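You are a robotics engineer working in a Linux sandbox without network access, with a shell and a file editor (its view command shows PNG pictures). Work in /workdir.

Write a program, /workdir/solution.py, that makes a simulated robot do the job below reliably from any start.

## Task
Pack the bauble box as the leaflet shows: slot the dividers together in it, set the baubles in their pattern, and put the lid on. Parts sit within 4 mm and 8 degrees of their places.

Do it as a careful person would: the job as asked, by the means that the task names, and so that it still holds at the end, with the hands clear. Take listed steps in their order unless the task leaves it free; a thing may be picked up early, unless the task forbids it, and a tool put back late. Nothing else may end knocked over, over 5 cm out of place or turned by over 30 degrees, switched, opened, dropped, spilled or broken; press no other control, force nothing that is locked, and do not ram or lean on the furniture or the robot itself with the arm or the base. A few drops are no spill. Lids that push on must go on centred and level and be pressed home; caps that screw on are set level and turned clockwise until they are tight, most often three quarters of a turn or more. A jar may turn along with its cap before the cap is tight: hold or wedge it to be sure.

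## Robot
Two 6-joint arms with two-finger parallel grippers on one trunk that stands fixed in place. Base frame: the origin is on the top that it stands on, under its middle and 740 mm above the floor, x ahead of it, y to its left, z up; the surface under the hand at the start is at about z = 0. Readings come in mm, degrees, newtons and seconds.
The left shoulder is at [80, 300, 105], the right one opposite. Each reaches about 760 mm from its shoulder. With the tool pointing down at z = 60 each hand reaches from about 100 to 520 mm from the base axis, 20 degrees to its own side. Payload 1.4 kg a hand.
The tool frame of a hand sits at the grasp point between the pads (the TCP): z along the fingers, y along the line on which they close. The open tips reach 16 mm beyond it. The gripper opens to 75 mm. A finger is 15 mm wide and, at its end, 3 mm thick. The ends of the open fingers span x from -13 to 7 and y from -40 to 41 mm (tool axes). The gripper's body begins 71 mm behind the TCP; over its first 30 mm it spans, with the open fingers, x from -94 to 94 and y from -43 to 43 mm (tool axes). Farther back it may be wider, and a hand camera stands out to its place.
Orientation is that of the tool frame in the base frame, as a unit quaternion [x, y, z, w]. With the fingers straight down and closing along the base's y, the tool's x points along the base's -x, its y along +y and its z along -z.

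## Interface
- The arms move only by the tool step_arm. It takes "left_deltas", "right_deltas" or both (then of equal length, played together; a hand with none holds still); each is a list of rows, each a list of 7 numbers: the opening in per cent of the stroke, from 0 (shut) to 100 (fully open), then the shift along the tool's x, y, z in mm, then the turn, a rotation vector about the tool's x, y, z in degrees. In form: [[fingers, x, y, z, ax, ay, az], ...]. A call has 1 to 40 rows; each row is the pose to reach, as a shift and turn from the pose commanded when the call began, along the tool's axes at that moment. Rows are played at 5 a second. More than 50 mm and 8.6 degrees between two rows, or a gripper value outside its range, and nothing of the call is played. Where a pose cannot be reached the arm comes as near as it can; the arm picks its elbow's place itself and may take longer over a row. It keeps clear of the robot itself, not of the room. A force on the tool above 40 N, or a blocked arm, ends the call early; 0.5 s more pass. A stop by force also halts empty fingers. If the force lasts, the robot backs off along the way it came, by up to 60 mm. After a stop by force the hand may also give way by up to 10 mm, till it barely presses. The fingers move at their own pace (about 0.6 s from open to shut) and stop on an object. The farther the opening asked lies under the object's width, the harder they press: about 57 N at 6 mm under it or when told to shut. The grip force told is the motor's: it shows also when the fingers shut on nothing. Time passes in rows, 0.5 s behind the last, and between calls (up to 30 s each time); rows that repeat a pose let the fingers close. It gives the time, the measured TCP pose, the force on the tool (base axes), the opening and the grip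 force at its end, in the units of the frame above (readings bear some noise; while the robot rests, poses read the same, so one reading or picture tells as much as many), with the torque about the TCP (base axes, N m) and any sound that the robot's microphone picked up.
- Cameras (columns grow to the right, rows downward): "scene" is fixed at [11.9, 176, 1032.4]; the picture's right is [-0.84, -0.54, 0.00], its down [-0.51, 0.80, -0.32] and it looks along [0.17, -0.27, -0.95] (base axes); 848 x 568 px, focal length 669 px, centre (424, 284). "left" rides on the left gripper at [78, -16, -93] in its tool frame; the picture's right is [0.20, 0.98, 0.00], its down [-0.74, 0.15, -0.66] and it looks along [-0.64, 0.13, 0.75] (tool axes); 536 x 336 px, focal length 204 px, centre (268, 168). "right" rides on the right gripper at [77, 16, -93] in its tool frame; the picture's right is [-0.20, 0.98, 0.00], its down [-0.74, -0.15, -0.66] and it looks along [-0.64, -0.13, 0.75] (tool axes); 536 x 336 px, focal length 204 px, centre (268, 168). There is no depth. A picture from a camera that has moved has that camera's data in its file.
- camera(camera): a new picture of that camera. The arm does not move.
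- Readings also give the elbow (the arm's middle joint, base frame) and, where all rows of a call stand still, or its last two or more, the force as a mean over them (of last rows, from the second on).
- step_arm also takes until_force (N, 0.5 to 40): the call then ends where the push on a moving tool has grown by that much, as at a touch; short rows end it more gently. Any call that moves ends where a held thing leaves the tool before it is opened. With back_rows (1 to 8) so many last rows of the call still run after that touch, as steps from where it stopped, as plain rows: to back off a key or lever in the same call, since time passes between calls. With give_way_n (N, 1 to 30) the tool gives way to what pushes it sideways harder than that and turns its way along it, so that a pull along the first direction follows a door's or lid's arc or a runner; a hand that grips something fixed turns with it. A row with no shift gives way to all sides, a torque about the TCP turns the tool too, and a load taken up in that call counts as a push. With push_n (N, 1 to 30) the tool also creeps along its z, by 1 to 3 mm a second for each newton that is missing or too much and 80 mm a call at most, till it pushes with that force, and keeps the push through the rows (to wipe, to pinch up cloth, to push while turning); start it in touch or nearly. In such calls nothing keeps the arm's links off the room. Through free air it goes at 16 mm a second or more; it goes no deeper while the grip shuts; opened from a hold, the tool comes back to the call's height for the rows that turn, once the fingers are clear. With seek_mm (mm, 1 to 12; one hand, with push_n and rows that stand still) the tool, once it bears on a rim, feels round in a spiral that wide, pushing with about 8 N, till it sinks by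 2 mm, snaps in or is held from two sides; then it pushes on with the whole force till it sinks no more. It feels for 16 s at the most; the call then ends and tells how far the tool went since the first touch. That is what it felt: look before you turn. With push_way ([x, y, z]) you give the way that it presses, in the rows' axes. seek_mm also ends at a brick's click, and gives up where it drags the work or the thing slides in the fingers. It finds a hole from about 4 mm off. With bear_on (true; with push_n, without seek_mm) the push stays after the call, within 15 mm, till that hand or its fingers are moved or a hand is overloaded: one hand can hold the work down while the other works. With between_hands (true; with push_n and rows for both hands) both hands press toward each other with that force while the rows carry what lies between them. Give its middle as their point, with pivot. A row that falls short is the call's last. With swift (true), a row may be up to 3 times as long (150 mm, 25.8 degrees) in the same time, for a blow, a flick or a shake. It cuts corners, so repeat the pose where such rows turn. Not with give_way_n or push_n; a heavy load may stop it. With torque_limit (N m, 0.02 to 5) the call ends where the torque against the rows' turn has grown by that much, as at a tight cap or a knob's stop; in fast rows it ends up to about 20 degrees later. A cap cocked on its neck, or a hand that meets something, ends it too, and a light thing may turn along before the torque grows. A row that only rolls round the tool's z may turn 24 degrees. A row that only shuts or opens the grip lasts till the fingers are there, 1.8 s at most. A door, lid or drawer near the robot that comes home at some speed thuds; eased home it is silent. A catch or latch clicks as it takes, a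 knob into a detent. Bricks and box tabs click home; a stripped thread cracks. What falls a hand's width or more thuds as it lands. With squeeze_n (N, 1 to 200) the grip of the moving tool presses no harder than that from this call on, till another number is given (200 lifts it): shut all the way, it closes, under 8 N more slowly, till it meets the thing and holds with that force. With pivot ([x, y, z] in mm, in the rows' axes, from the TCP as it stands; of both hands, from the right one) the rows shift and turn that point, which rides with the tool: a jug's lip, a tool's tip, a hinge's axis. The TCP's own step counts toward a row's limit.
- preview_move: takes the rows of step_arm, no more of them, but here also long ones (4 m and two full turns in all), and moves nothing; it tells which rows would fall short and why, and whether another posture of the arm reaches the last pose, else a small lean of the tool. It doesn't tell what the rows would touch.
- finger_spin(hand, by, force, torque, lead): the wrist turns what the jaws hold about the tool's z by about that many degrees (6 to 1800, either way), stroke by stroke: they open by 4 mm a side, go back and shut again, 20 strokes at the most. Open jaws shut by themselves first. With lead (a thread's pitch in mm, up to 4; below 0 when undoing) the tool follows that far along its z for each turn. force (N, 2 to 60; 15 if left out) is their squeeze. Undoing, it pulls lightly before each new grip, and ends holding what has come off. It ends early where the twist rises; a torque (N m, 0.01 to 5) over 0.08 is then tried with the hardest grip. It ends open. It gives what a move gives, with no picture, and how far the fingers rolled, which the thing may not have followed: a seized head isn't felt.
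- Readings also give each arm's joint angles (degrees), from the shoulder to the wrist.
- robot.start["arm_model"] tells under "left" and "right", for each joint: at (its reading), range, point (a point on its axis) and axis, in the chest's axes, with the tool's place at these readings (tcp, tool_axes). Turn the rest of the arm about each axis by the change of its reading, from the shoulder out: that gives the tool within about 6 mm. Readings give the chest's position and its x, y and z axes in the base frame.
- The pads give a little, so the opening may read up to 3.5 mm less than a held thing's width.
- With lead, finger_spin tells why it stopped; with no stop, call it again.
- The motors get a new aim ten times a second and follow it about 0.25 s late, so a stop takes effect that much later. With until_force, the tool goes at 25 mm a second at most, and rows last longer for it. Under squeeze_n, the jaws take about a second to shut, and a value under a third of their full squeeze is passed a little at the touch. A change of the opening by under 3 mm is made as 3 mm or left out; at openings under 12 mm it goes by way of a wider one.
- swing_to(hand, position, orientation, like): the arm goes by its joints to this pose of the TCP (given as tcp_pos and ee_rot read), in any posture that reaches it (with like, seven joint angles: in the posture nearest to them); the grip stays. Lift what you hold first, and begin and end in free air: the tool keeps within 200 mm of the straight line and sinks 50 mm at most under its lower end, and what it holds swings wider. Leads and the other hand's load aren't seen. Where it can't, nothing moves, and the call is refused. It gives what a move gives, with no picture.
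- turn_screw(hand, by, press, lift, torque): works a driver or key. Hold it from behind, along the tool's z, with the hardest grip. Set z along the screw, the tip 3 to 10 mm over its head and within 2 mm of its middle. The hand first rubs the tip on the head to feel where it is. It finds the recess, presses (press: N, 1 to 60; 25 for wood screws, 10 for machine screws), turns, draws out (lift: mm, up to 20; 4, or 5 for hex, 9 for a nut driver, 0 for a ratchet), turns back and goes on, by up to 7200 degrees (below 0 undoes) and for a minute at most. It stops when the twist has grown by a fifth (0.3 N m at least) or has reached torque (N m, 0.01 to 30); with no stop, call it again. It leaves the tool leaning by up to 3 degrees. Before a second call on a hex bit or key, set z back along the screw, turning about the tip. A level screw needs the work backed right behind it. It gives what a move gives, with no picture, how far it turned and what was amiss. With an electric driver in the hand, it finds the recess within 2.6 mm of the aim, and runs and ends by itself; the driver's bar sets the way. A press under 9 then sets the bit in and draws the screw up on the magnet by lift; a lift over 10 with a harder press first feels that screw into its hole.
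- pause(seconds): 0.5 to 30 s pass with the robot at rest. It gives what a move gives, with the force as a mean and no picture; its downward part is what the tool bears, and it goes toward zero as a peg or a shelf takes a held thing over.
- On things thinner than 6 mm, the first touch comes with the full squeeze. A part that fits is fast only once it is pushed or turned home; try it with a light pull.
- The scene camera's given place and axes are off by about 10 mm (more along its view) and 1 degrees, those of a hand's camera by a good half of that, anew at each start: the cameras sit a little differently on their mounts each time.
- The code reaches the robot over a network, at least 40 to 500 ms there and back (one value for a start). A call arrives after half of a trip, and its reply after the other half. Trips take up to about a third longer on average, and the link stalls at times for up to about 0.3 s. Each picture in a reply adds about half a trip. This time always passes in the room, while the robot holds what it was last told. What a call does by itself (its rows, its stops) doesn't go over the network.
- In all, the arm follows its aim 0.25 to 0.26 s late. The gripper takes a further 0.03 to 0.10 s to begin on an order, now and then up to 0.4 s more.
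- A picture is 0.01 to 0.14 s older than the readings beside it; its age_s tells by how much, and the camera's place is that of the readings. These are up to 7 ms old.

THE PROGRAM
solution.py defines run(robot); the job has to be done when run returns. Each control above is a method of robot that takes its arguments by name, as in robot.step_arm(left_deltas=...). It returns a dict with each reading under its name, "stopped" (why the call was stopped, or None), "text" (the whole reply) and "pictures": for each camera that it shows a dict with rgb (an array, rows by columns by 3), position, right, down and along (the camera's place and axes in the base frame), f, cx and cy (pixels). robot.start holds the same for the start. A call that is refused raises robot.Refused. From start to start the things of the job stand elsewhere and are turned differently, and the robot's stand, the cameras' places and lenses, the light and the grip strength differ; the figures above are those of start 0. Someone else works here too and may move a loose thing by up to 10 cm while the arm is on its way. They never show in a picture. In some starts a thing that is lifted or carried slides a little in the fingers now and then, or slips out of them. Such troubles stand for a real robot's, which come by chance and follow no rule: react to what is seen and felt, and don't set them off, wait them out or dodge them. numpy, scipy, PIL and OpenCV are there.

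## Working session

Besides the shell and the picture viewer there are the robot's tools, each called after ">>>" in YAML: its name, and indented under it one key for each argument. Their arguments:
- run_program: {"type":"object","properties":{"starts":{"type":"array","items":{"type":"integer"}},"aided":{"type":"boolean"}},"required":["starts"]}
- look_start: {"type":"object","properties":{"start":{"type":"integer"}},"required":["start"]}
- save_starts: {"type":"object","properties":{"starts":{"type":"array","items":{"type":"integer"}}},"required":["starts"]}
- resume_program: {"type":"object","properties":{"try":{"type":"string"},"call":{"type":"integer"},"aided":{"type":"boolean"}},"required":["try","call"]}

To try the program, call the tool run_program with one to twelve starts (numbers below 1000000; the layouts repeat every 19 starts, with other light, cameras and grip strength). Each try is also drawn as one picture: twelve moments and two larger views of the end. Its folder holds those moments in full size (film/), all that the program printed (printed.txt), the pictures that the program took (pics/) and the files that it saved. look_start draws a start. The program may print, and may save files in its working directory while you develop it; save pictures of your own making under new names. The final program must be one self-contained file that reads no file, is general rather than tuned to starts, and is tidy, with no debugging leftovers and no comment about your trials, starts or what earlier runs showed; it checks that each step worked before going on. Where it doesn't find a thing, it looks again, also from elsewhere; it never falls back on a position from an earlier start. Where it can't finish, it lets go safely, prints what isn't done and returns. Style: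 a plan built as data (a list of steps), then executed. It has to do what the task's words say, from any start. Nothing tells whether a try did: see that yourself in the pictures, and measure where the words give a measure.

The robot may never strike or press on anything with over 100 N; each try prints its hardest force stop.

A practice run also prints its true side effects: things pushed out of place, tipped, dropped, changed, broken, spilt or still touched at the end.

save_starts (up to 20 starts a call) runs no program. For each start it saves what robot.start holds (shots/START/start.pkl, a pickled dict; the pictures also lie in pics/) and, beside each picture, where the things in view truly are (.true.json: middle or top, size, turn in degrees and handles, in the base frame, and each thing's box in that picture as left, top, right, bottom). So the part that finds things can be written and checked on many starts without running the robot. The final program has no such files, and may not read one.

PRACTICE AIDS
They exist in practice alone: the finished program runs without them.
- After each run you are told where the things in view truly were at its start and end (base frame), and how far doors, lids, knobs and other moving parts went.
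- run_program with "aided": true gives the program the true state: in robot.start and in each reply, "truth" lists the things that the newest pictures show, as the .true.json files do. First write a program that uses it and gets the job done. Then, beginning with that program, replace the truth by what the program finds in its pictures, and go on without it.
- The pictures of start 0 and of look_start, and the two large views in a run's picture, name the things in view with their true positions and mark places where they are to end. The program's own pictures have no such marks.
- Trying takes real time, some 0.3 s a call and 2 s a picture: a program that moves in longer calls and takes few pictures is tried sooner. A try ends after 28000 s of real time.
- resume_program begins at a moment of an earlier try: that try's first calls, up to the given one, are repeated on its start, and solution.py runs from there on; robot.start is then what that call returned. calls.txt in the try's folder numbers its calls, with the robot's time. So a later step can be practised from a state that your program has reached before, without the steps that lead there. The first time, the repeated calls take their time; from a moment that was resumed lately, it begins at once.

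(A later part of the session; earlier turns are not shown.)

```bash
cd /workdir; cat src/things.py src/lid.py src/plan.py
```

```text
Jaws = collections.namedtuple("Jaws", "open release squeeze least most")


class Thing:
    """A part of the job at the pose where it was last seen. A hold is a tool pose in the part's own frame."""

    HEADROOM = 4.0

    def __init__(self, colour, pose, doubt=0.0):
        self.colour, self.pose, self.doubt, self.failures, self.tried = colour, pose, doubt, 0, []
        self.name = f"the {colour} {self.NAME}"

    @property
    def place(self):
        return self.pose[:3, 3]

    def merge(self, other):
        """Takes in another sighting of the same part; true if it has moved."""
        shifted = np.linalg.norm(other.place - self.place) > 3.0 + 2.0 * (self.doubt + other.doubt)
        if shifted or other.doubt < 1.3 * self.doubt:
            self.pose, self.doubt = other.pose, other.doubt
        return shifted

    def lay(self, pose):
        self.pose, self.doubt = pose, 3.0

    def lift(self, pose):
        """How far the part has to rise from a pose to pass over everything."""
        return ALL_BELOW + self.HEADROOM - (apply(pose, self.COVER[:, :3])[..., 2] - self.COVER[:, 3]).min(axis=-1)

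    def shunned(self, poses):
        """A cost for tool poses that are turned much like those with which it couldn't be taken."""
        return sum(40.0 * ramp(np.sum(poses[..., :3, :3] * old[:3, :3], axis=(-1, -2)), 2.85, 3.0) for old in self.tried)

    def missing(self, view, solids):
        """Whether the picture shows its place without it."""
        spots, eye = apply(self.pose, self.SPOTS), view.pose[:3, 3]
        pixels = view.project(spots)
        sight = view.clear(pixels) & (solids.gaps(np.linspace(spots, eye, 60)[1:]) > 0).all(axis=0)
        if np.linalg.norm(self.place - eye) > 400 or sight.mean() < 0.6:
            return False
        return sample(cv2.dilate(view.shade(self.colour), np.ones((5, 5), np.uint8)), pixels)[sight].mean() < 0.15

    def sights(self):
        return -UP[None]

    def sure(self):
        return True

    def clamped(self, in_hand):
        return in_hand


class Divider(Thing):
    NAME, JAWS, DISTANCES = "divider", Jaws(30.0, 14.0, 200, 0.6, 6.0), (190, 230, 280)
    SAME = frame(rz([0.0, 180.0]))
    COVER = np.array([[x, 0, z, 6] for x in np.linspace(-63, 63, 7) for z in (6, 34)], float)
    CORNERS = grid((-DIVIDER_HALF, DIVIDER_HALF), (-DIVIDER_THICK, DIVIDER_THICK), (0, DIVIDER_HEIGHT)).T
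    SPOTS = grid((-55, -40, -8, 8, 40, 55), (0,), (24, 34)).T

    @classmethod
    def find(cls, world, view, colour):
        return [cls(colour, levelled(fit.place, GROOVE_FLOOR), np.linalg.norm(fit.pose[:3, 3]) / 200)
                for fit in find_dividers(view, colour, world.open_ground(view))]

    @staticmethod
    def solids(pose):
        return [block(pose, (DIVIDER_HALF, DIVIDER_THICK), DIVIDER_HEIGHT)]

    def sights(self):
        return np.array([unit(side * 0.75 * self.pose[:3, 1] - UP) for side in (-1, 1)])

    def edge_on(self, view):
        return abs(unit(apply(inverse(self.pose), view.pose[:3, 3]))[1]) < 0.3

    def missing(self, view, solids):
        return not self.edge_on(view) and super().missing(view, solids)

    def refit(self, world, view):
        """Measures the part anew in a close picture; false if that fails."""
        if self.edge_on(view):
            return False
        fit = fit_standing_divider(view, self.pose, self.colour, (5, 3, 2), 5.0)
        if fit is not None:
            self.pose = levelled(fit.place, GROOVE_FLOOR)
        return fit is not None

    @staticmethod
    def holds():
        """Holds by the top edge, and their costs: the camera should have the near end in sight."""
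        pitch, along = grid(range(-25, 51, 5), range(-12, 13, 4))
        turn = hand_turn(0 * pitch, pitch)
        holds = frame(turn, np.c_[along, 0 * along, 23 + 0 * along] - turn @ [1.0, 0.0, 16.0])
        near_end = apply(inverse(holds), [-DIVIDER_HALF, 0, 25])[:, 0]
        return holds, np.abs(pitch - 8) / 8 + 5 * ramp(near_end, 58, 72)

    def clamped(self, in_hand):
        """The pads lay a flat part into their own plane."""
        normal = in_hand[:3, 1]
        onto = np.array([0.0, np.sign(normal[1]), 0.0])
        return frame(rot(unit(np.cross(normal, onto)) * angle_between(normal, onto)) @ in_hand[:3, :3],
                     in_hand[:3, 3] * [1, 0, 1])

    def in_hand(self, view, guess):
        """The held part in the tool frame, as the hand's picture has it."""
        self.seen, self.fit = fit_held_divider(view, guess, self.colour, [0.5, 6.0, 0.4, 6.0, 0.4, 3.0])
        slid = self.seen is not None and (np.abs(offset_from(guess, self.seen)[[1, 3, 5]]) > [3.0, 2.5, 4.5]).any()
        return self.clamped(self.seen) if slid and (view.tool @ guess)[2, 3] > BOARD_TOP else guess

    @staticmethod
    def set_in(arm, put):
        return slide_home(arm, put, 55.0, (43.0, 29.0, 12.0, 0.0), 7.0)

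    def sits(self, world, place):
        """Whether its top edge runs where it should; the guides and notches leave it free only in height."""
        self.pose = place
        view, box = world.look_at_box(apply(place, DIVIDER_HEIGHT * UP), (200, 240, 290), self.sights())
        top = [edge for edge in divider_edges(self.colour, 0.0)(inverse(view.pose) @ box @ place) if edge.out[2] > 0]
        fit = Fit(view, inverse(view.pose) @ box @ place, top, [0.1, 4.0, 0.1, 0.1, 0.1, 8.0], (9, 4, 2), view.covered())
        ends = apply(inverse(box @ place) @ fit.place, np.outer([-1, 1], [60 if self.colour == "red" else LANE, 0, 0]))[:, 2]
        self.pose, self.report = fit.place, (ends, fit.support)
        return fit.support > 0.5 and np.abs(ends).max() < 3.5


class Bauble(Thing):
    NAME, JAWS, DISTANCES = "bauble", Jaws(22.0, 18.0, 12, 5.0, 13.0), (150, 175, 200, 240, 290)
    SAME = frame(rz(np.arange(0.0, 360.0, 10.0)))
    COVER = np.array([[0, 0, 0, BALL]], float)
    CORNERS = (BALL + 1) * unit(grid(*[(-1, -0.4, 0.4, 1)] * 3).T)
    SPOTS = grid(*[(-7, 7)] * 3).T

    def __init__(self, colour, pose, doubt):
        super().__init__(colour, pose, doubt)
        self.evidence = np.zeros(len(CAP_AXES))

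    @classmethod
    def find(cls, world, view, colour):
        return [cls(colour, frame(None, sphere.centre), sphere.doubt / 2)
                for sphere in find_spheres(view, colour, world.open_ground(view)) if world.rested(sphere)]

    @property
    def axis(self):
        return self.pose[:3, 2]

    def merge(self, other):
        turn, shifted = self.pose[:3, :3], super().merge(other)
        self.pose = frame(turn, self.place)
        if shifted:
            self.lay(other.pose)
        return shifted

    def lay(self, pose):
        super().lay(pose)
        self.evidence = np.zeros(len(CAP_AXES))

    @staticmethod
    def solids(pose):
        return [ball(pose[:3, 3], BALL), ball(apply(pose, 19.5 * UP), 6.0)]

    @property
    def tilt(self):
        return angle_between(self.axis, UP)

    def sights(self):
        """From above at first; then toward the cap, which can be placed well only against the ball."""
        return -unit(1.1 * UP + self.axis)[None]

    def refit(self, world, view):
        """Measures its place, and adds to the evidence on where its cap points."""
        sphere, boxed = Sphere(view, self.place, self.colour, 0.3, hidden=world.hider(view)), world.in_box(self.place)
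        self.sound = sphere.sound(ON_TABLE, BOARD_TOP + BALL), round(sphere.sight, 2), round(sphere.support, 2), round(float(sphere.filled), 2)
        if world.rested(sphere):
            self.merge(Bauble(self.colour, frame(None, sphere.centre), sphere.doubt / 2))
        elif boxed and occupant(view, self.place, world.hider(view)) == self.colour:
            sphere.centre = self.place
        else:
            return False
        if not boxed or angle_between(sphere.ray, -UP) < 30.0:
            self.evidence = self.evidence + cap_evidence(sphere, 24.0 if boxed else 34.0)
        axis = best_axis(self.evidence) if self.evidence.any() else self.axis
        upright = angle_between(axis, UP) < (5.0 if world.rest_height(self.place) == IN_DIMPLE else 15.0)
        self.pose, self.doubt = frame(turn_onto(UP if upright else axis), sphere.centre), sphere.doubt / 2
        return True

    def sure(self):
        return self.evidence.max() > 1.7

    @staticmethod
    def holds():
        """Holds by the cap, with the fingers' corners down on the ball, and their costs."""
        pitch = np.arange(10.0, 56.0, 5.0)
        back = np.interp(pitch, [0, 10, 22, 35, 45, 55], [5.1, 4.5, 2.7, 0.6, -0.8, -2.0])
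        turn = hand_turn(0 * pitch, pitch)
        holds = frame(turn, np.c_[-back, 0 * back, 17.0 + 0 * back] - turn @ (FINGER_END * [1, 0, 1]))
        return holds, ((pitch - 20) / 12) ** 2

    def in_hand(self, view, guess):
        centre = apply(view.tool, guess[:3, 3])
        sphere = Sphere(view, centre, self.colour, 0.3)
        if sphere.support < 0.5 or sphere.filled < 0.5:
            return guess
        along = (centre - sphere.free) @ sphere.ray * sphere.doubt ** 2 / (sphere.doubt ** 2 + 1.0)
        return frame(guess[:3, :3], apply(inverse(view.tool), sphere.free + along * sphere.ray))

    @staticmethod
    def set_in(arm, put):
        return come_down(arm, moved(put, 1.0 * UP), 42.0, 10.0)

    def sits(self, world, place):
        """Whether its cap stands up over the middle of its cell."""
        evidence, earlier = 0.0, []
        for _ in range(3):
            view, box = world.look_at_box(place[:3, 3], self.DISTANCES, earlier=earlier)
            earlier.append(view.sight)
            self.lay(box @ place)
            sphere = Sphere(view, self.place, self.colour)
            sphere.centre = self.place
            evidence = evidence + cap_evidence(sphere, 16.0)
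            self.report = angle_between(best_axis(evidence), UP), evidence.max()
            if evidence.max() > 1.5 and CAP_MIDDLE * np.linalg.norm(best_axis(evidence)[:2]) < 3.8:
                return True
        return False


class Lid(Thing):
    NAME, JAWS, DISTANCES = "lid", Jaws(44.0, 36.0, 40, 18.0, 27.0), (220, 260, 310)
    SAME, HEADROOM = frame(rz([0.0, 90.0, 180.0, 270.0])), 38.0
    COVER = np.array([[x, y, 10, 10] for x in np.linspace(-67, 67, 5) for y in np.linspace(-67, 67, 5)], float)
    CORNERS = np.vstack([[KNOB_HEIGHT * UP + KNOB * grid(*[(-1, 1)] * 3).T],
                         apply(SAME, grid((LID_WINDOW, LID_HALF), (-LID_HALF, LID_HALF), (0, LID_TOP)).T),
                         apply(SAME, grid((0, LID_HALF), (-RIBBON, RIBBON), (LID_TOP - 2, LID_TOP)).T)])
    SPOTS = apply(SAME, [[68, y, LID_TOP] for y in (-50, -25, 25, 50)]).reshape(-1, 3)

    @classmethod
    def find(cls, world, view, colour):
        fit = find_lid(view)
        return [] if fit is None else [cls(colour, fit.place, np.linalg.norm(fit.pose[:3, 3]) / 200)]

    @staticmethod
    def solids(pose):
        return [block(pose, (LID_HALF, LID_HALF), LID_TOP), ball(apply(pose, KNOB_HEIGHT * UP), KNOB)]

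    def refit(self, world, view):
        fit = fit_lid(view, self.pose, (4, 4, 6, 10, 10, 6))
        if fit is not None:
            self.pose = fit.place
        return fit is not None

    @staticmethod
    def holds():
        """Holds by the knob, and their costs."""
        heading, pitch = grid(range(0, 90, 10), range(0, 41, 5))
        turn = hand_turn(heading, pitch)
        return frame(turn, KNOB_HEIGHT * UP - turn @ [0.0, 0.0, 8.0]), pitch / 6

    def in_hand(self, view, guess):
        fit = fit_lid(view, view.tool @ guess, (6, 6, 6, 5, 5, 5))
        return guess if fit is None else inverse(view.tool) @ fit.place

    @staticmethod
    def set_in(arm, put):
        return slide_home(arm, put, 22.0, (10.0,), 22.0)

    def sits(self, world, place):
        """Whether it lies level, as deep as it goes."""
        self.pose, earlier = world.box @ place, []
        for _ in range(3):
            view = world.look_at(apply(self.pose, LID_TOP * UP), self.DISTANCES, earlier=earlier)
            earlier.append(view.sight)
            if self.refit(world, view):
                corners = apply(self.pose @ self.SAME, [LID_HALF, LID_HALF, 0.0])[:, 2] - place[2, 3]
                self.report = corners
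                return np.abs(corners).max() < 3.5
        return False


LID_HALF, LID_WINDOW, LID_TOP, RIBBON = 75.5, 61.5, 19.0, 5.0
KNOB, KNOB_HEIGHT, LID_SEAT = 12.0, 30.0, 37.0


def lid_edges(pose):
    """The lid's outline, its window and its ribbon, as the camera has them."""
    edges = []
    for turn in map(rz, (0, 90, 180, 270)):
        eye = inverse(pose)[:3, 3] @ turn
        low = 0.0 if eye[0] > LID_HALF else LID_TOP
        deep = LID_TOP if eye[0] > LID_WINDOW else LID_TOP - 2.0
        for side in (-1, 1):
            for x, z, end, out in ((LID_HALF, low, 71, 1), (LID_WINDOW, deep, 55, -1)):
                a, b, way = np.array([[x, side * 10, z], [x, side * end, z], [out, 0, 0]]) @ turn.T
                edges.append(Edge(a, b, way, "pink", 1))
            a, b, way = np.array([[28, side * RIBBON, LID_TOP], [72, side * RIBBON, LID_TOP], [0, side, 0]]) @ turn.T
            edges.append(Edge(a, b, way, "red", -1, 0.5))
    return edges


def fit_lid(view, guess, spread=(6, 6, 10, 20, 20, 10), reaches=(12, 6, 3, 2)):
    """The lid near a guess, or None."""
    fit = Fit(view, inverse(view.pose) @ guess, lid_edges, spread, reaches, view.covered())
    sides = fit.hits.reshape(4, 2, 3)[:, :, :2].sum(axis=(1, 2)) >= 10
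    return fit if fit.support > 0.55 and fit.hits.sum() > 90 and sides.sum() >= 3 else None


def find_lid(view):
    """Searches the whole picture for the lid."""
    fits = [fit_lid(view, moved(square, -LID_TOP * UP))
            for z in (BOARD_TOP + LID_TOP, 60.0) for square in find_squares(view, view.shade("pink"), z, LID_HALF, 14.0, 2)]
    fits = [fit for fit in fits if fit is not None and -8 < fit.place[2, 3] < 70 and fit.place[2, 2] > 0.85]
    return max(fits, key=lambda fit: fit.hits.sum(), default=None)


ALL_BELOW = 64.0


def viewpoints(arm, target, solids, distances, rays, leans=(-20, 0, 20)):
    """Joint angles from which the camera has the target in view, with the way and the distance that it looks."""
    bearing = bearing_of(target - arm.chain.base)
    turn, pitch, lean, distance, ray = grid(range(-120, 121, 20), range(-20, 41, 10), leans, distances, rays)
    axes = hand_turn(bearing + turn, pitch, lean)
    sight = np.c_[-np.sin(np.radians(ray)), 0 * ray, np.cos(np.radians(ray))]
    reach = arm.mount[:3, 3] + distance[:, None] * sight
    q = arm.chain.solve(frame(axes, target - (axes @ reach[..., None])[..., 0]))
    sight = (axes @ sight[..., None])[..., 0]
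    keep = (arm.margin(q) > 3.0) & (q[:, 1] > -40.0) & (angle_between(sight, -UP) < 62.0)
    if keep.any():
        keep[keep] = arm.clearance(q[keep], solids) > 8.0
    return q[keep], sight[keep], distance[keep]


def travel(start, q):
    """About how many seconds the way between joint angles takes."""
    turns = np.abs(q - start)
    return np.maximum((turns / Arm.JOINT_PACE).max(axis=-1), (turns[..., 0] + turns[..., 5]) / 10) / 5


def effort(arm, poses, lifts, solids, opening):
    """The cost of working at each tool pose, coming down on it from so far above; infinite where that can't be done."""
    flat, lifts = poses.reshape(-1, 4, 4), np.broadcast_to(lifts, poses.shape[:-2]).ravel()
    q = np.array([arm.chain.solve(arm.above(flat, share * lifts)) for share in (0.0, 0.25, 1.0)])
    margin, cost = arm.margin(q).min(axis=0), np.full(len(flat), np.inf)
    keep = (margin > 1.5) & (flat[:, 2, 2] < -0.5) & (np.abs(flat[:, 2, 1]) < 0.5)
    if keep.any():
        gap = arm.clearance(q[:, keep], solids, opening, loaded=False).min(axis=0)
        strain = np.abs(q[0, keep, 4] - 90) / 15 + np.abs(q[0, keep, 5]) / 60 + 8 * ramp(-q[0, keep, 2], -70, -28) ** 2
        cost[keep] = np.where(gap > 0.0, 8 * ramp(-margin[keep], -10, 0) ** 2 + 20 * ramp(-gap, -7, 0) ** 2 + strain
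                              + 12 * np.abs(flat[keep, 2, 1]), np.inf)
    return cost.reshape(poses.shape[:-2])
```

```bash
cd /workdir; cat src/world.py; cat src/box.py
```

```text
PARKED = np.array([-40.0, -15.0, 100.0, 70.0, 90.0, 0.0])
ROBOT_FEET = [rod([0, 0, 0], [-20, 0, 700], 45)] + [rod([60, y, 0], [60, y, 70], 45) for y in (-300, 300)]
ROBOT_FEET += [rod([60, y - 80, 0], [60, y + 80, 0], 50) for y in (-300, 300)]
BOARD_HALF, BOARD_TO_GROOVES = (140.0, 105.0), 96.0
DIMPLES = grid((14, -48, -110), (-64, 0, 64), (IN_DIMPLE,)).T


def bump(place, width):
    """A weight for each cell of the map that falls off around a place."""
    return np.exp(-0.5 * np.sum(((MAP - np.asarray(place)[:2]) / width) ** 2, axis=2))


def levelled(pose, z=0.0):
    return flat_pose(pose[0, 3], pose[1, 3], z, yaw_of(pose))


class World:
    """The arms, and what is known of the things on the table."""

    def __init__(self, robot, parts):
        self.robot, self.calibration, self.parts = robot, Calibration(), parts
        self.arms = {side: Arm(robot, side) for side in ("left", "right")}
        self.box, self.lanes, self.boards, self.leaflet_foot, self.left_edge = None, 0.0, {}, 450.0, 580.0
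        self.loose, self.packed, self.dimples, self.unread = [], {}, [], []
        self.unseen, self.wood, self.lookouts = bump((300, 50), (170, 380)), np.zeros(MAP.shape[:2]), []
        for arm in self.arms.values():
            arm.fellow = self.arms["left" if arm.side == "right" else "right"]
            self.calibration.enrol(arm)
            self.calibration.see_tips(arm, View(robot.start["pictures"][arm.side]))

    def fixtures(self):
        """The table, the leaflet's slope, the walls behind and beside the table, and the robot's own feet."""
        return [block(frame(None, [300, 0, -100]), (900, 900), 100),
                block(frame(ry(18), [self.leaflet_foot + 10, 100, 0]), (10, 900), 290),
                block(frame(None, [self.leaflet_foot + 290, 0, 0]), (100, 900), 900),
                block(frame(None, [300, self.left_edge + 85, 0]), (900, 100), 900),
                *ROBOT_FEET]

    def overhead(self, arm):
        """What an arm keeps clear of on its way above the table."""
        return Solids(self.fixtures() + [block(frame(), (900, 900), ALL_BELOW)] + arm.fellow.solids())

    def around(self, without=None, extra=()):
        """What a hand keeps clear of down among the things."""
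        items = self.fixtures() + [block(board, BOARD_HALF, BOARD_TOP) for board in self.boards.values()] + list(extra)
        items += [(self.box @ frame(None, (low + high) / 2), (high - low) / 2, 0.0) for low, high in np.array(wall_blocks())]
        items += [solid for thing in self.loose if thing is not without for solid in thing.solids(thing.pose)]
        items += [solid for step, thing in self.packed.items() if thing is not without
                  for solid in thing.solids(self.box @ step.place)]
        return Solids(items)

    def beside(self, arm, without=None):
        """The same, with the other arm parked."""
        return self.around(without, arm.fellow.solids(PARKED))

    def hider(self, view):
        """A test for the points that the box's walls or its dividers hide in a picture."""
        blocks, back = wall_blocks(), inverse(self.box)
        for step in self.packed:
            if step.kind is Divider:
                corners = apply(step.place, Divider.CORNERS)
                blocks.append([corners.min(axis=0), corners.max(axis=0)])
        return lambda points: shadowed(apply(back, points), apply(back, view.pose[:3, 3]), blocks)

    def in_box(self, place):
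        return np.abs(apply(inverse(self.box), place)[:2]).max() < BOX_INNER

    def rest_height(self, place):
        """How high the centre of a bauble lies that rests at a place."""
        if self.in_box(place):
            return IN_BOX
        if any(np.linalg.norm(dimple[:2] - place[:2]) < 12 for dimple in self.dimples):
            return IN_DIMPLE
        on_board = any((np.abs(apply(inverse(board), place)[:2]) < BOARD_HALF).all() for board in self.boards.values())
        return BOARD_TOP + BALL if on_board else ON_TABLE

    def park(self, arm):
        if np.abs(arm.joints - PARKED).max() > 5.0:
            arm.go(PARKED, self.overhead(arm))

    def go(self, arm, goal, **options):
        """Takes an arm through free air, with the other one out of its way."""
        self.park(arm.fellow)
        arm.go(goal, self.overhead(arm), **options)

    def look_at(self, target, distances, sights=(-UP,), earlier=(), rays=(15, 24)):
        """Pictures a target along one of the sights, as nearly as may be, and not along the earlier ones."""
        busy, options = [arm for arm in self.arms.values() if arm.held], []
        for arm in busy or self.arms.values():
            solids = Solids(self.fixtures() + [block(frame(), (900, 900), ALL_BELOW)] + arm.fellow.solids(PARKED))
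            q, sight, distance = viewpoints(arm, target, solids, distances, rays)
            cost = 0.5 * angle_between(sight[:, None], np.array(sights)).min(axis=1) + 0.15 * distance
            cost += 3.0 * (travel(arm.joints, q) + travel(arm.fellow.joints, PARKED))
            for old in earlier:
                cost += 1.2 * np.maximum((12.0 if self.box is not None and self.in_box(target) else 32.0) - angle_between(sight, old), 0.0)
            options += [(cost.min(), arm.side, q[np.argmin(cost)])] if len(q) else []
        if not options:
            raise Failure("no camera can get a view of that place")
        _, side, goal = min(options)
        self.go(self.arms[side], goal)
        view = self.arms[side].look()
        view.sight = unit(target - view.pose[:3, 3])
        return view

    def calibrate(self):
        """Learns both arms' errors from views of the box, and gives the views."""
        views = []
        for arm in self.arms.values():
            arm.swing(arm.joints)
        for arm in self.arms.values():
            self.park(arm.fellow)
            done, taken, lost = [], 0, self.box is None
            places = itertools.cycle([(320, 60), (300, 200), (300, -100), (200, 60), (400, 60)])
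            for distance in (380, 200, 300, 220, 260, 200, 330, 240, 300, 200, 280, 340):
                target = np.r_[next(places), BOX_HEIGHT] if lost else self.box[:3, 3] + BOX_HEIGHT * UP
                q, sight, _ = viewpoints(arm, target, self.overhead(arm), [380] if lost else [distance, distance + 90], [20])
                if not len(q):
                    continue
                novelty = np.min([np.linalg.norm((q - old) * [1, 1, 1, 0.7, 1, 0.4], axis=1) for old in done]
                                 + [np.full(len(q), 55.0)], axis=0)
                done.append(q[np.argmax(novelty - 0.6 * angle_between(sight, -UP) - 6.0 * travel(arm.joints, q))])
                self.go(arm, done[-1])
                views.append(arm.look())
                self.calibration.see_tips(arm, views[-1])
                fit = find_box(views[-1], rough=True)
                lost = fit is None and (self.box is None or not lost)
                if fit is not None:
                    taken += self.calibration.see_box(arm, fit)
                    self.box = levelled(arm.pose @ arm.mount @ fit.pose)
                if taken >= (3 if arm.side == "left" else 4):
                    break
            if taken < 2:
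                raise Failure(f"the {arm.side} camera didn't find the box")
        for view in views:
            view.tool = view.arm.errors.tool(*view.state)
            view.pose = view.tool @ view.arm.mount
        return views

    def see_box(self, view, anywhere=True):
        """The box as this picture has it, or None; keeps track of its place and of the way that its guides run."""
        fit = fit_box(view, self.box, False, (10, 5, 3, 2)) or (find_box(view) if anywhere else None)
        if fit is None:
            return None
        place = fit.place @ frame(rz(90.0 * np.round(wrap(yaw_of(self.box) - yaw_of(fit.place)) / 90.0)))
        if not self.packed:
            (red, seen), (other_red, other_seen) = (lane_redness(view, place @ frame(rz(turn))) for turn in (0, 90))
            self.lanes = min(self.lanes, 1.0) + red / (seen + 10.0) - other_red / (other_seen + 10.0)
            if self.lanes < 0.0:
                place, self.lanes = place @ frame(rz(90)), -self.lanes
        self.box = levelled(place)
        return place

    def look_at_box(self, spot=(0.0, 0.0, BOX_HEIGHT), distances=(200, 240, 290), sights=(-UP,), earlier=()):
        """A picture of a spot in the box, and the box as it has it. The sights are given in the box's axes."""
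        earlier, wide = list(earlier), False
        for _ in range(6):
            target = apply(self.box, spot)
            view = self.look_at(target, (330, 390) if wide else distances, sights @ self.box[:3, :3].T, earlier)
            place = self.see_box(view)
            if place is not None and not wide and np.linalg.norm(apply(place, spot) - target) < 25.0:
                self.see_cells(view, place)
                return view, place
            wide, earlier = place is None, earlier + [view.sight] * (place is None)
        raise Failure("the box isn't to be seen")

    def see_cells(self, view, box):
        """Takes note of baubles that have fallen into the box."""
        if self.wanted(Divider, "green") == 0:
            for step in self.parts:
                if step.kind is Bauble and step not in self.packed:
                    centre = apply(box, step.place[:3, 3])
                    colour = occupant(view, centre, self.hider(view))
                    if colour and len(self.known(Bauble, colour)) < self.wanted(Bauble, colour):
                        self.take_in(Bauble(colour, frame(None, centre), 3.0))

    def lose(self, thing):
        """Forgets a part that isn't where it was; it is looked for around there."""
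        self.loose = [other for other in self.loose if other is not thing]
        self.unseen += bump(thing.place, 90.0)

    def wanted(self, kind, colour):
        """How many such parts are still to be packed."""
        return sum(step.kind is kind and step.colour == colour and step not in self.packed for step in self.parts)

    def known(self, kind, colour):
        return [thing for thing in self.loose if isinstance(thing, kind) and thing.colour == colour]

    def open_ground(self, view):
        """The cells of the map on which a loose part may be looked for in this picture."""
        spots = np.dstack([MAP, np.full(MAP.shape[:2], 24.0)])
        taken = ROBOT_FEET + [block(self.box, (BOX_HALF + 8,) * 2, 60)]
        taken += [ball(apply(lid.pose, 10 * UP), 45.0) for lid in self.known(Lid, "pink")]
        if len(self.boards) == 2:
            middle = np.mean([board[1, 3] for board in self.boards.values()])
            taken.append(block(frame(None, [self.leaflet_foot + 200, middle, 0]), (200, 270), 60))
        return (Solids(taken).gaps(spots) > 6.0) & (np.linalg.norm(spots - view.pose[:3, 3], axis=2) < 480)

    def see_table(self, view):
        """Keeps track of how far the table is known to reach, and of where it has been looked over."""
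        table, sight = view.from_above(np.float32(view.table), 0.0)
        rows = np.nonzero((cv2.erode(table, np.ones((3, 3), np.uint8)) > 0.9).sum(axis=0) > 15)[0]
        self.left_edge = max([self.left_edge, *MAP[0, rows, 1]])
        distance = np.linalg.norm(np.dstack([MAP, 0 * table]) - view.pose[:3, 3], axis=2)
        self.unseen *= 1.0 - 0.85 * cv2.erode(sight, np.ones((17, 17), np.uint8)) * ramp(-distance, -520, -380)
        wood = view.from_above(view.shade("wood"), BOARD_TOP)[0]
        self.wood = np.maximum(self.wood, cv2.erode(wood, np.ones((3, 3), np.uint8)))

    def note(self, view):
        """Brings what is known of the loose parts up to date with a picture. Baubles wait till the boards are known."""
        other = view.arm.fellow.solids(view.other_joints)
        for thing in self.loose:
            if thing.missing(view, self.around(thing, other)):
                self.lose(thing)
        sorts = dict.fromkeys((step.kind, step.colour) for step in self.parts if step not in self.packed)
        for kind, colour in sorted(sorts, key=lambda sort: sort[0] is Bauble):
            if kind is Bauble and len(self.boards) < 2:
                self.unread.append(view)
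                break
            for thing in kind.find(self, view, colour):
                if Solids(other).gaps(np.linspace(thing.place, view.pose[:3, 3], 20)).min() > 0:
                    self.take_in(thing)
            if kind is Divider and not any(step.colour == colour for step in self.packed):
                self.place_board(colour)

    def take_in(self, thing):
        for old in self.known(type(thing), thing.colour):
            if isinstance(thing, Lid) or np.linalg.norm(old.place - thing.place) < 30.0:
                return old.merge(thing)
        self.loose.append(thing)

    def rested(self, sphere):
        """Sets a sighted bauble down on what lies under it; false if its outline speaks against every such place."""
        heights = np.array([IN_DIMPLE, IN_BOX, ON_TABLE, BOARD_TOP + BALL])
        heights = [z for z in heights if self.rest_height(sphere.at_height(z, 0.0)) == z and sphere.sound(z, z)]
        if heights:
            sphere.centre = sphere.at_height(min(heights, key=lambda z: abs(z - sphere.free[2])))
        return bool(heights) or (sphere.doubt < 2.0 and sphere.sound(ON_TABLE, ALL_BELOW))

    def place_board(self, colour):
        """Two dividers in their grooves tell where their board and its dimples are; the leaflet stands behind."""
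        for first, second in itertools.combinations(self.known(Divider, colour), 2):
            if np.abs(np.abs(apply(inverse(first.pose), second.place)) - [0, 48, 0]).max() < 8:
                yaw = np.mean([wrap(yaw_of(divider.pose) + 90.0, 180.0) for divider in (first, second)])
                middle = flat_pose(*(first.place + second.place)[:2] / 2, 0.0, yaw)
                self.boards[colour] = middle @ frame(None, [-BOARD_TO_GROOVES, 0, 0])
                self.leaflet_foot = max(apply(board, [158.0, 0, 0])[0] for board in self.boards.values())
                if colour == "green":
                    self.dimples = list(apply(self.boards[colour], DIMPLES))

    def inspect(self, thing):
        """Looks closely at a loose part; one that can't be made out there is forgotten."""
        earlier, seen = [], False
        for _ in range(3):
            view = self.look_at(thing.place, thing.DISTANCES, thing.sights(), earlier)
            earlier.append(view.sight)
            self.note(view)
            if thing not in self.loose:
                return False
            seen = thing.refit(self, view) or seen
            if seen and thing.sure():
                break
        if not seen:
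            self.lose(thing)
        return seen

    def search(self, enough, looks=12):
        """Looks over the table, each time where least is known of it, until enough is found."""
        for _ in range(looks):
            if enough():
                break
            for board in self.boards.values():
                self.wood *= (np.abs((MAP - board[:2, 3]) @ board[:2, :2]) > np.add(BOARD_HALF, 25.0)).any(axis=2)
            ground = (MAP[..., 0] < self.leaflet_foot + 20) & (MAP[..., 1] < self.left_edge + 60)
            weight = cv2.GaussianBlur(np.float32((self.unseen + 3.0 * self.wood) * ground), (0, 0), 20.0)
            spot = np.r_[MAP[np.unravel_index(np.argmax(weight), weight.shape)], 20.0]
            earlier = [sight for old, sight in self.lookouts if np.linalg.norm(old - spot) < 130]
            self.unseen *= 1.0 - 0.5 * bump(spot, 70.0)
            self.wood *= 1.0 - 0.5 * bump(spot, 70.0)
            try:
                view = self.look_at(spot, (270, 310, 360), [unit([0.4, 0.0, -1.0])], earlier[-3:], (20, 28))
            except Failure:
                continue
            self.lookouts.append((spot, view.sight))
            self.see_box(view, anywhere=False)
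            self.see_table(view)
            self.note(view)
        return enough()

    def all_known(self):
        return all(len(self.known(step.kind, step.colour)) >= self.wanted(step.kind, step.colour) for step in self.parts)

    def survey(self):
        """Finds the box, then the boards by their dividers, then the other parts."""
        views = self.calibrate()
        self.unseen = bump(self.box[:3, 3] + [40, 0, 0], (170, 330))
        for view in views:
            self.see_box(view)
            self.see_table(view)
            self.note(view)
        self.unseen = np.sqrt(self.unseen * bump(self.box[:3, 3] + [40, 0, 0], (170, 330)))
        if not self.search(lambda: len(self.boards) == 2, 20):
            raise Failure("the dividers aren't to be found")
        while self.unread:
            self.note(self.unread.pop(0))
        self.search(self.all_known, 6)


BOX_HALF, BOX_INNER, BOX_HEIGHT, BOX_FLOOR = 72.0, 69.0, 54.0, 4.0
LANE = 23.5


def rim_edges():
    edges = []
    for turn in (0, 90, 180, 270):
        for half, out in ((BOX_HALF, 1), (BOX_INNER, -1)):
            a, b, way = np.array([[half, -66, BOX_HEIGHT], [half, 66, BOX_HEIGHT], [out, 0, 0]]) @ rz(turn).T
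            edges.append(Edge(a, b, way, "pale", 1))
    return edges


def wall_blocks():
    blocks = []
    for side in (-1, 1):
        low, high = sorted((side * BOX_INNER, side * BOX_HALF))
        blocks += [[[low, -BOX_HALF, 0], [high, BOX_HALF, BOX_HEIGHT]],
                   [[-BOX_HALF, low, 0], [BOX_HALF, high, BOX_HEIGHT]]]
    return blocks


def find_squares(view, image, z, half, band, count=3):
    """Likely poses of a level square whose border is bright in the image, best first."""
    laid, sight = view.from_above(image, z)
    laid, sight = (cv2.resize(part, None, fx=0.5, fy=0.5, interpolation=cv2.INTER_AREA) for part in (laid, sight))
    reach = int((half + band) * 0.72 / CELL) + 1
    spots = 2 * CELL * np.stack(np.meshgrid(*[np.arange(-reach, reach + 1)] * 2, indexing="ij"), axis=2)
    yaws, scores = np.arange(0.0, 90.0, 7.5), []
    for yaw in yaws:
        beyond = np.abs(spots @ rz(yaw)[:2, :2]).max(axis=2) - half
        means = []
        for ring in (np.abs(beyond + band / 2 + 1) < band / 2, np.abs(beyond - band / 2 - 3) < band / 2):
            ring = ring.astype(np.float32) / ring.sum()
            means.append([cv2.filter2D(part, -1, ring, borderType=cv2.BORDER_CONSTANT) for part in (laid, sight)])
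        (inner, inner_sight), (outer, outer_sight) = means
        scores.append((inner / (inner_sight + 0.02) - outer / (outer_sight + 0.02))
                      * np.sqrt(np.maximum(np.minimum(inner_sight, outer_sight), 0.0)))
    scores, found = np.array(scores), []
    for _ in range(count):
        turn, row, column = np.unravel_index(np.argmax(scores), scores.shape)
        if scores[turn, row, column] < 0.15:
            break
        found.append(flat_pose(*(MAP[0, 0] + CELL * (2 * np.array([row, column]) + 0.5)), z, yaws[turn]))
        scores[:, max(row - 5, 0):row + 6, max(column - 5, 0):column + 6] = 0.0
    return found


def fit_box(view, guess, rough, reaches=(14, 6, 3, 2)):
    """The box near a guess, or None. A rough view's own pose is not yet calibrated."""
    spread = [6, 6, 10, 30, 30, 20] if rough else [0.4, 0.4, 10, 30, 30, 1.2]
    fit = Fit(view, inverse(view.pose) @ guess, rim_edges(), spread, reaches, view.covered())
    sides = fit.hits.reshape(4, 2).sum(axis=1) >= 10
    if fit.support < (0.65 if rough else 0.45) or fit.hits.sum() < 70 or sides.sum() < (3 if rough else 2):
        return None
    if not (sides[0] or sides[2]) or not (sides[1] or sides[3]):
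        return None
    level = angle_between(fit.place[:3, 2], UP) < (12 if rough else 2.5)
    return fit if level and abs(fit.place[2, 3]) < (45 if rough else 6) else None


def find_box(view, rough=False):
    """Searches the whole picture for the box."""
    inside = np.minimum(view.shade("plain") + 0.6 * (view.shade("red") + view.shade("green") + view.shade("gold")), 1)
    fits = []
    for rise in (0, -22, 22) if rough else (0,):
        for square in find_squares(view, inside, BOX_HEIGHT + rise, BOX_HALF, 14.0):
            fits.append(fit_box(view, moved(square, -BOX_HEIGHT * UP), rough, (18, 8, 3, 2)))
            if fits[-1] is not None and fits[-1].support > 0.7:
                return fits[-1]
    return max((fit for fit in fits if fit is not None), key=lambda fit: fit.hits.sum(), default=None)


def lane_redness(view, place):
    """How red the guides look, if they run across the x of this pose of the box; and how many were in sight."""
    x, lane, side, z = grid((-66.5, 66.5), (-LANE, LANE), (-3.5, 3.5), np.arange(10.0, 40.0, 4.0))
    points = np.c_[x, lane + side, z]
    pixels = view.project(apply(place, points))
    eye = apply(inverse(place), view.pose[:3, 3])
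    sight = view.clear(pixels) & ~shadowed(points, eye, wall_blocks())
    return sample(view.shade("red"), pixels)[sight].sum(), sight.sum()
```

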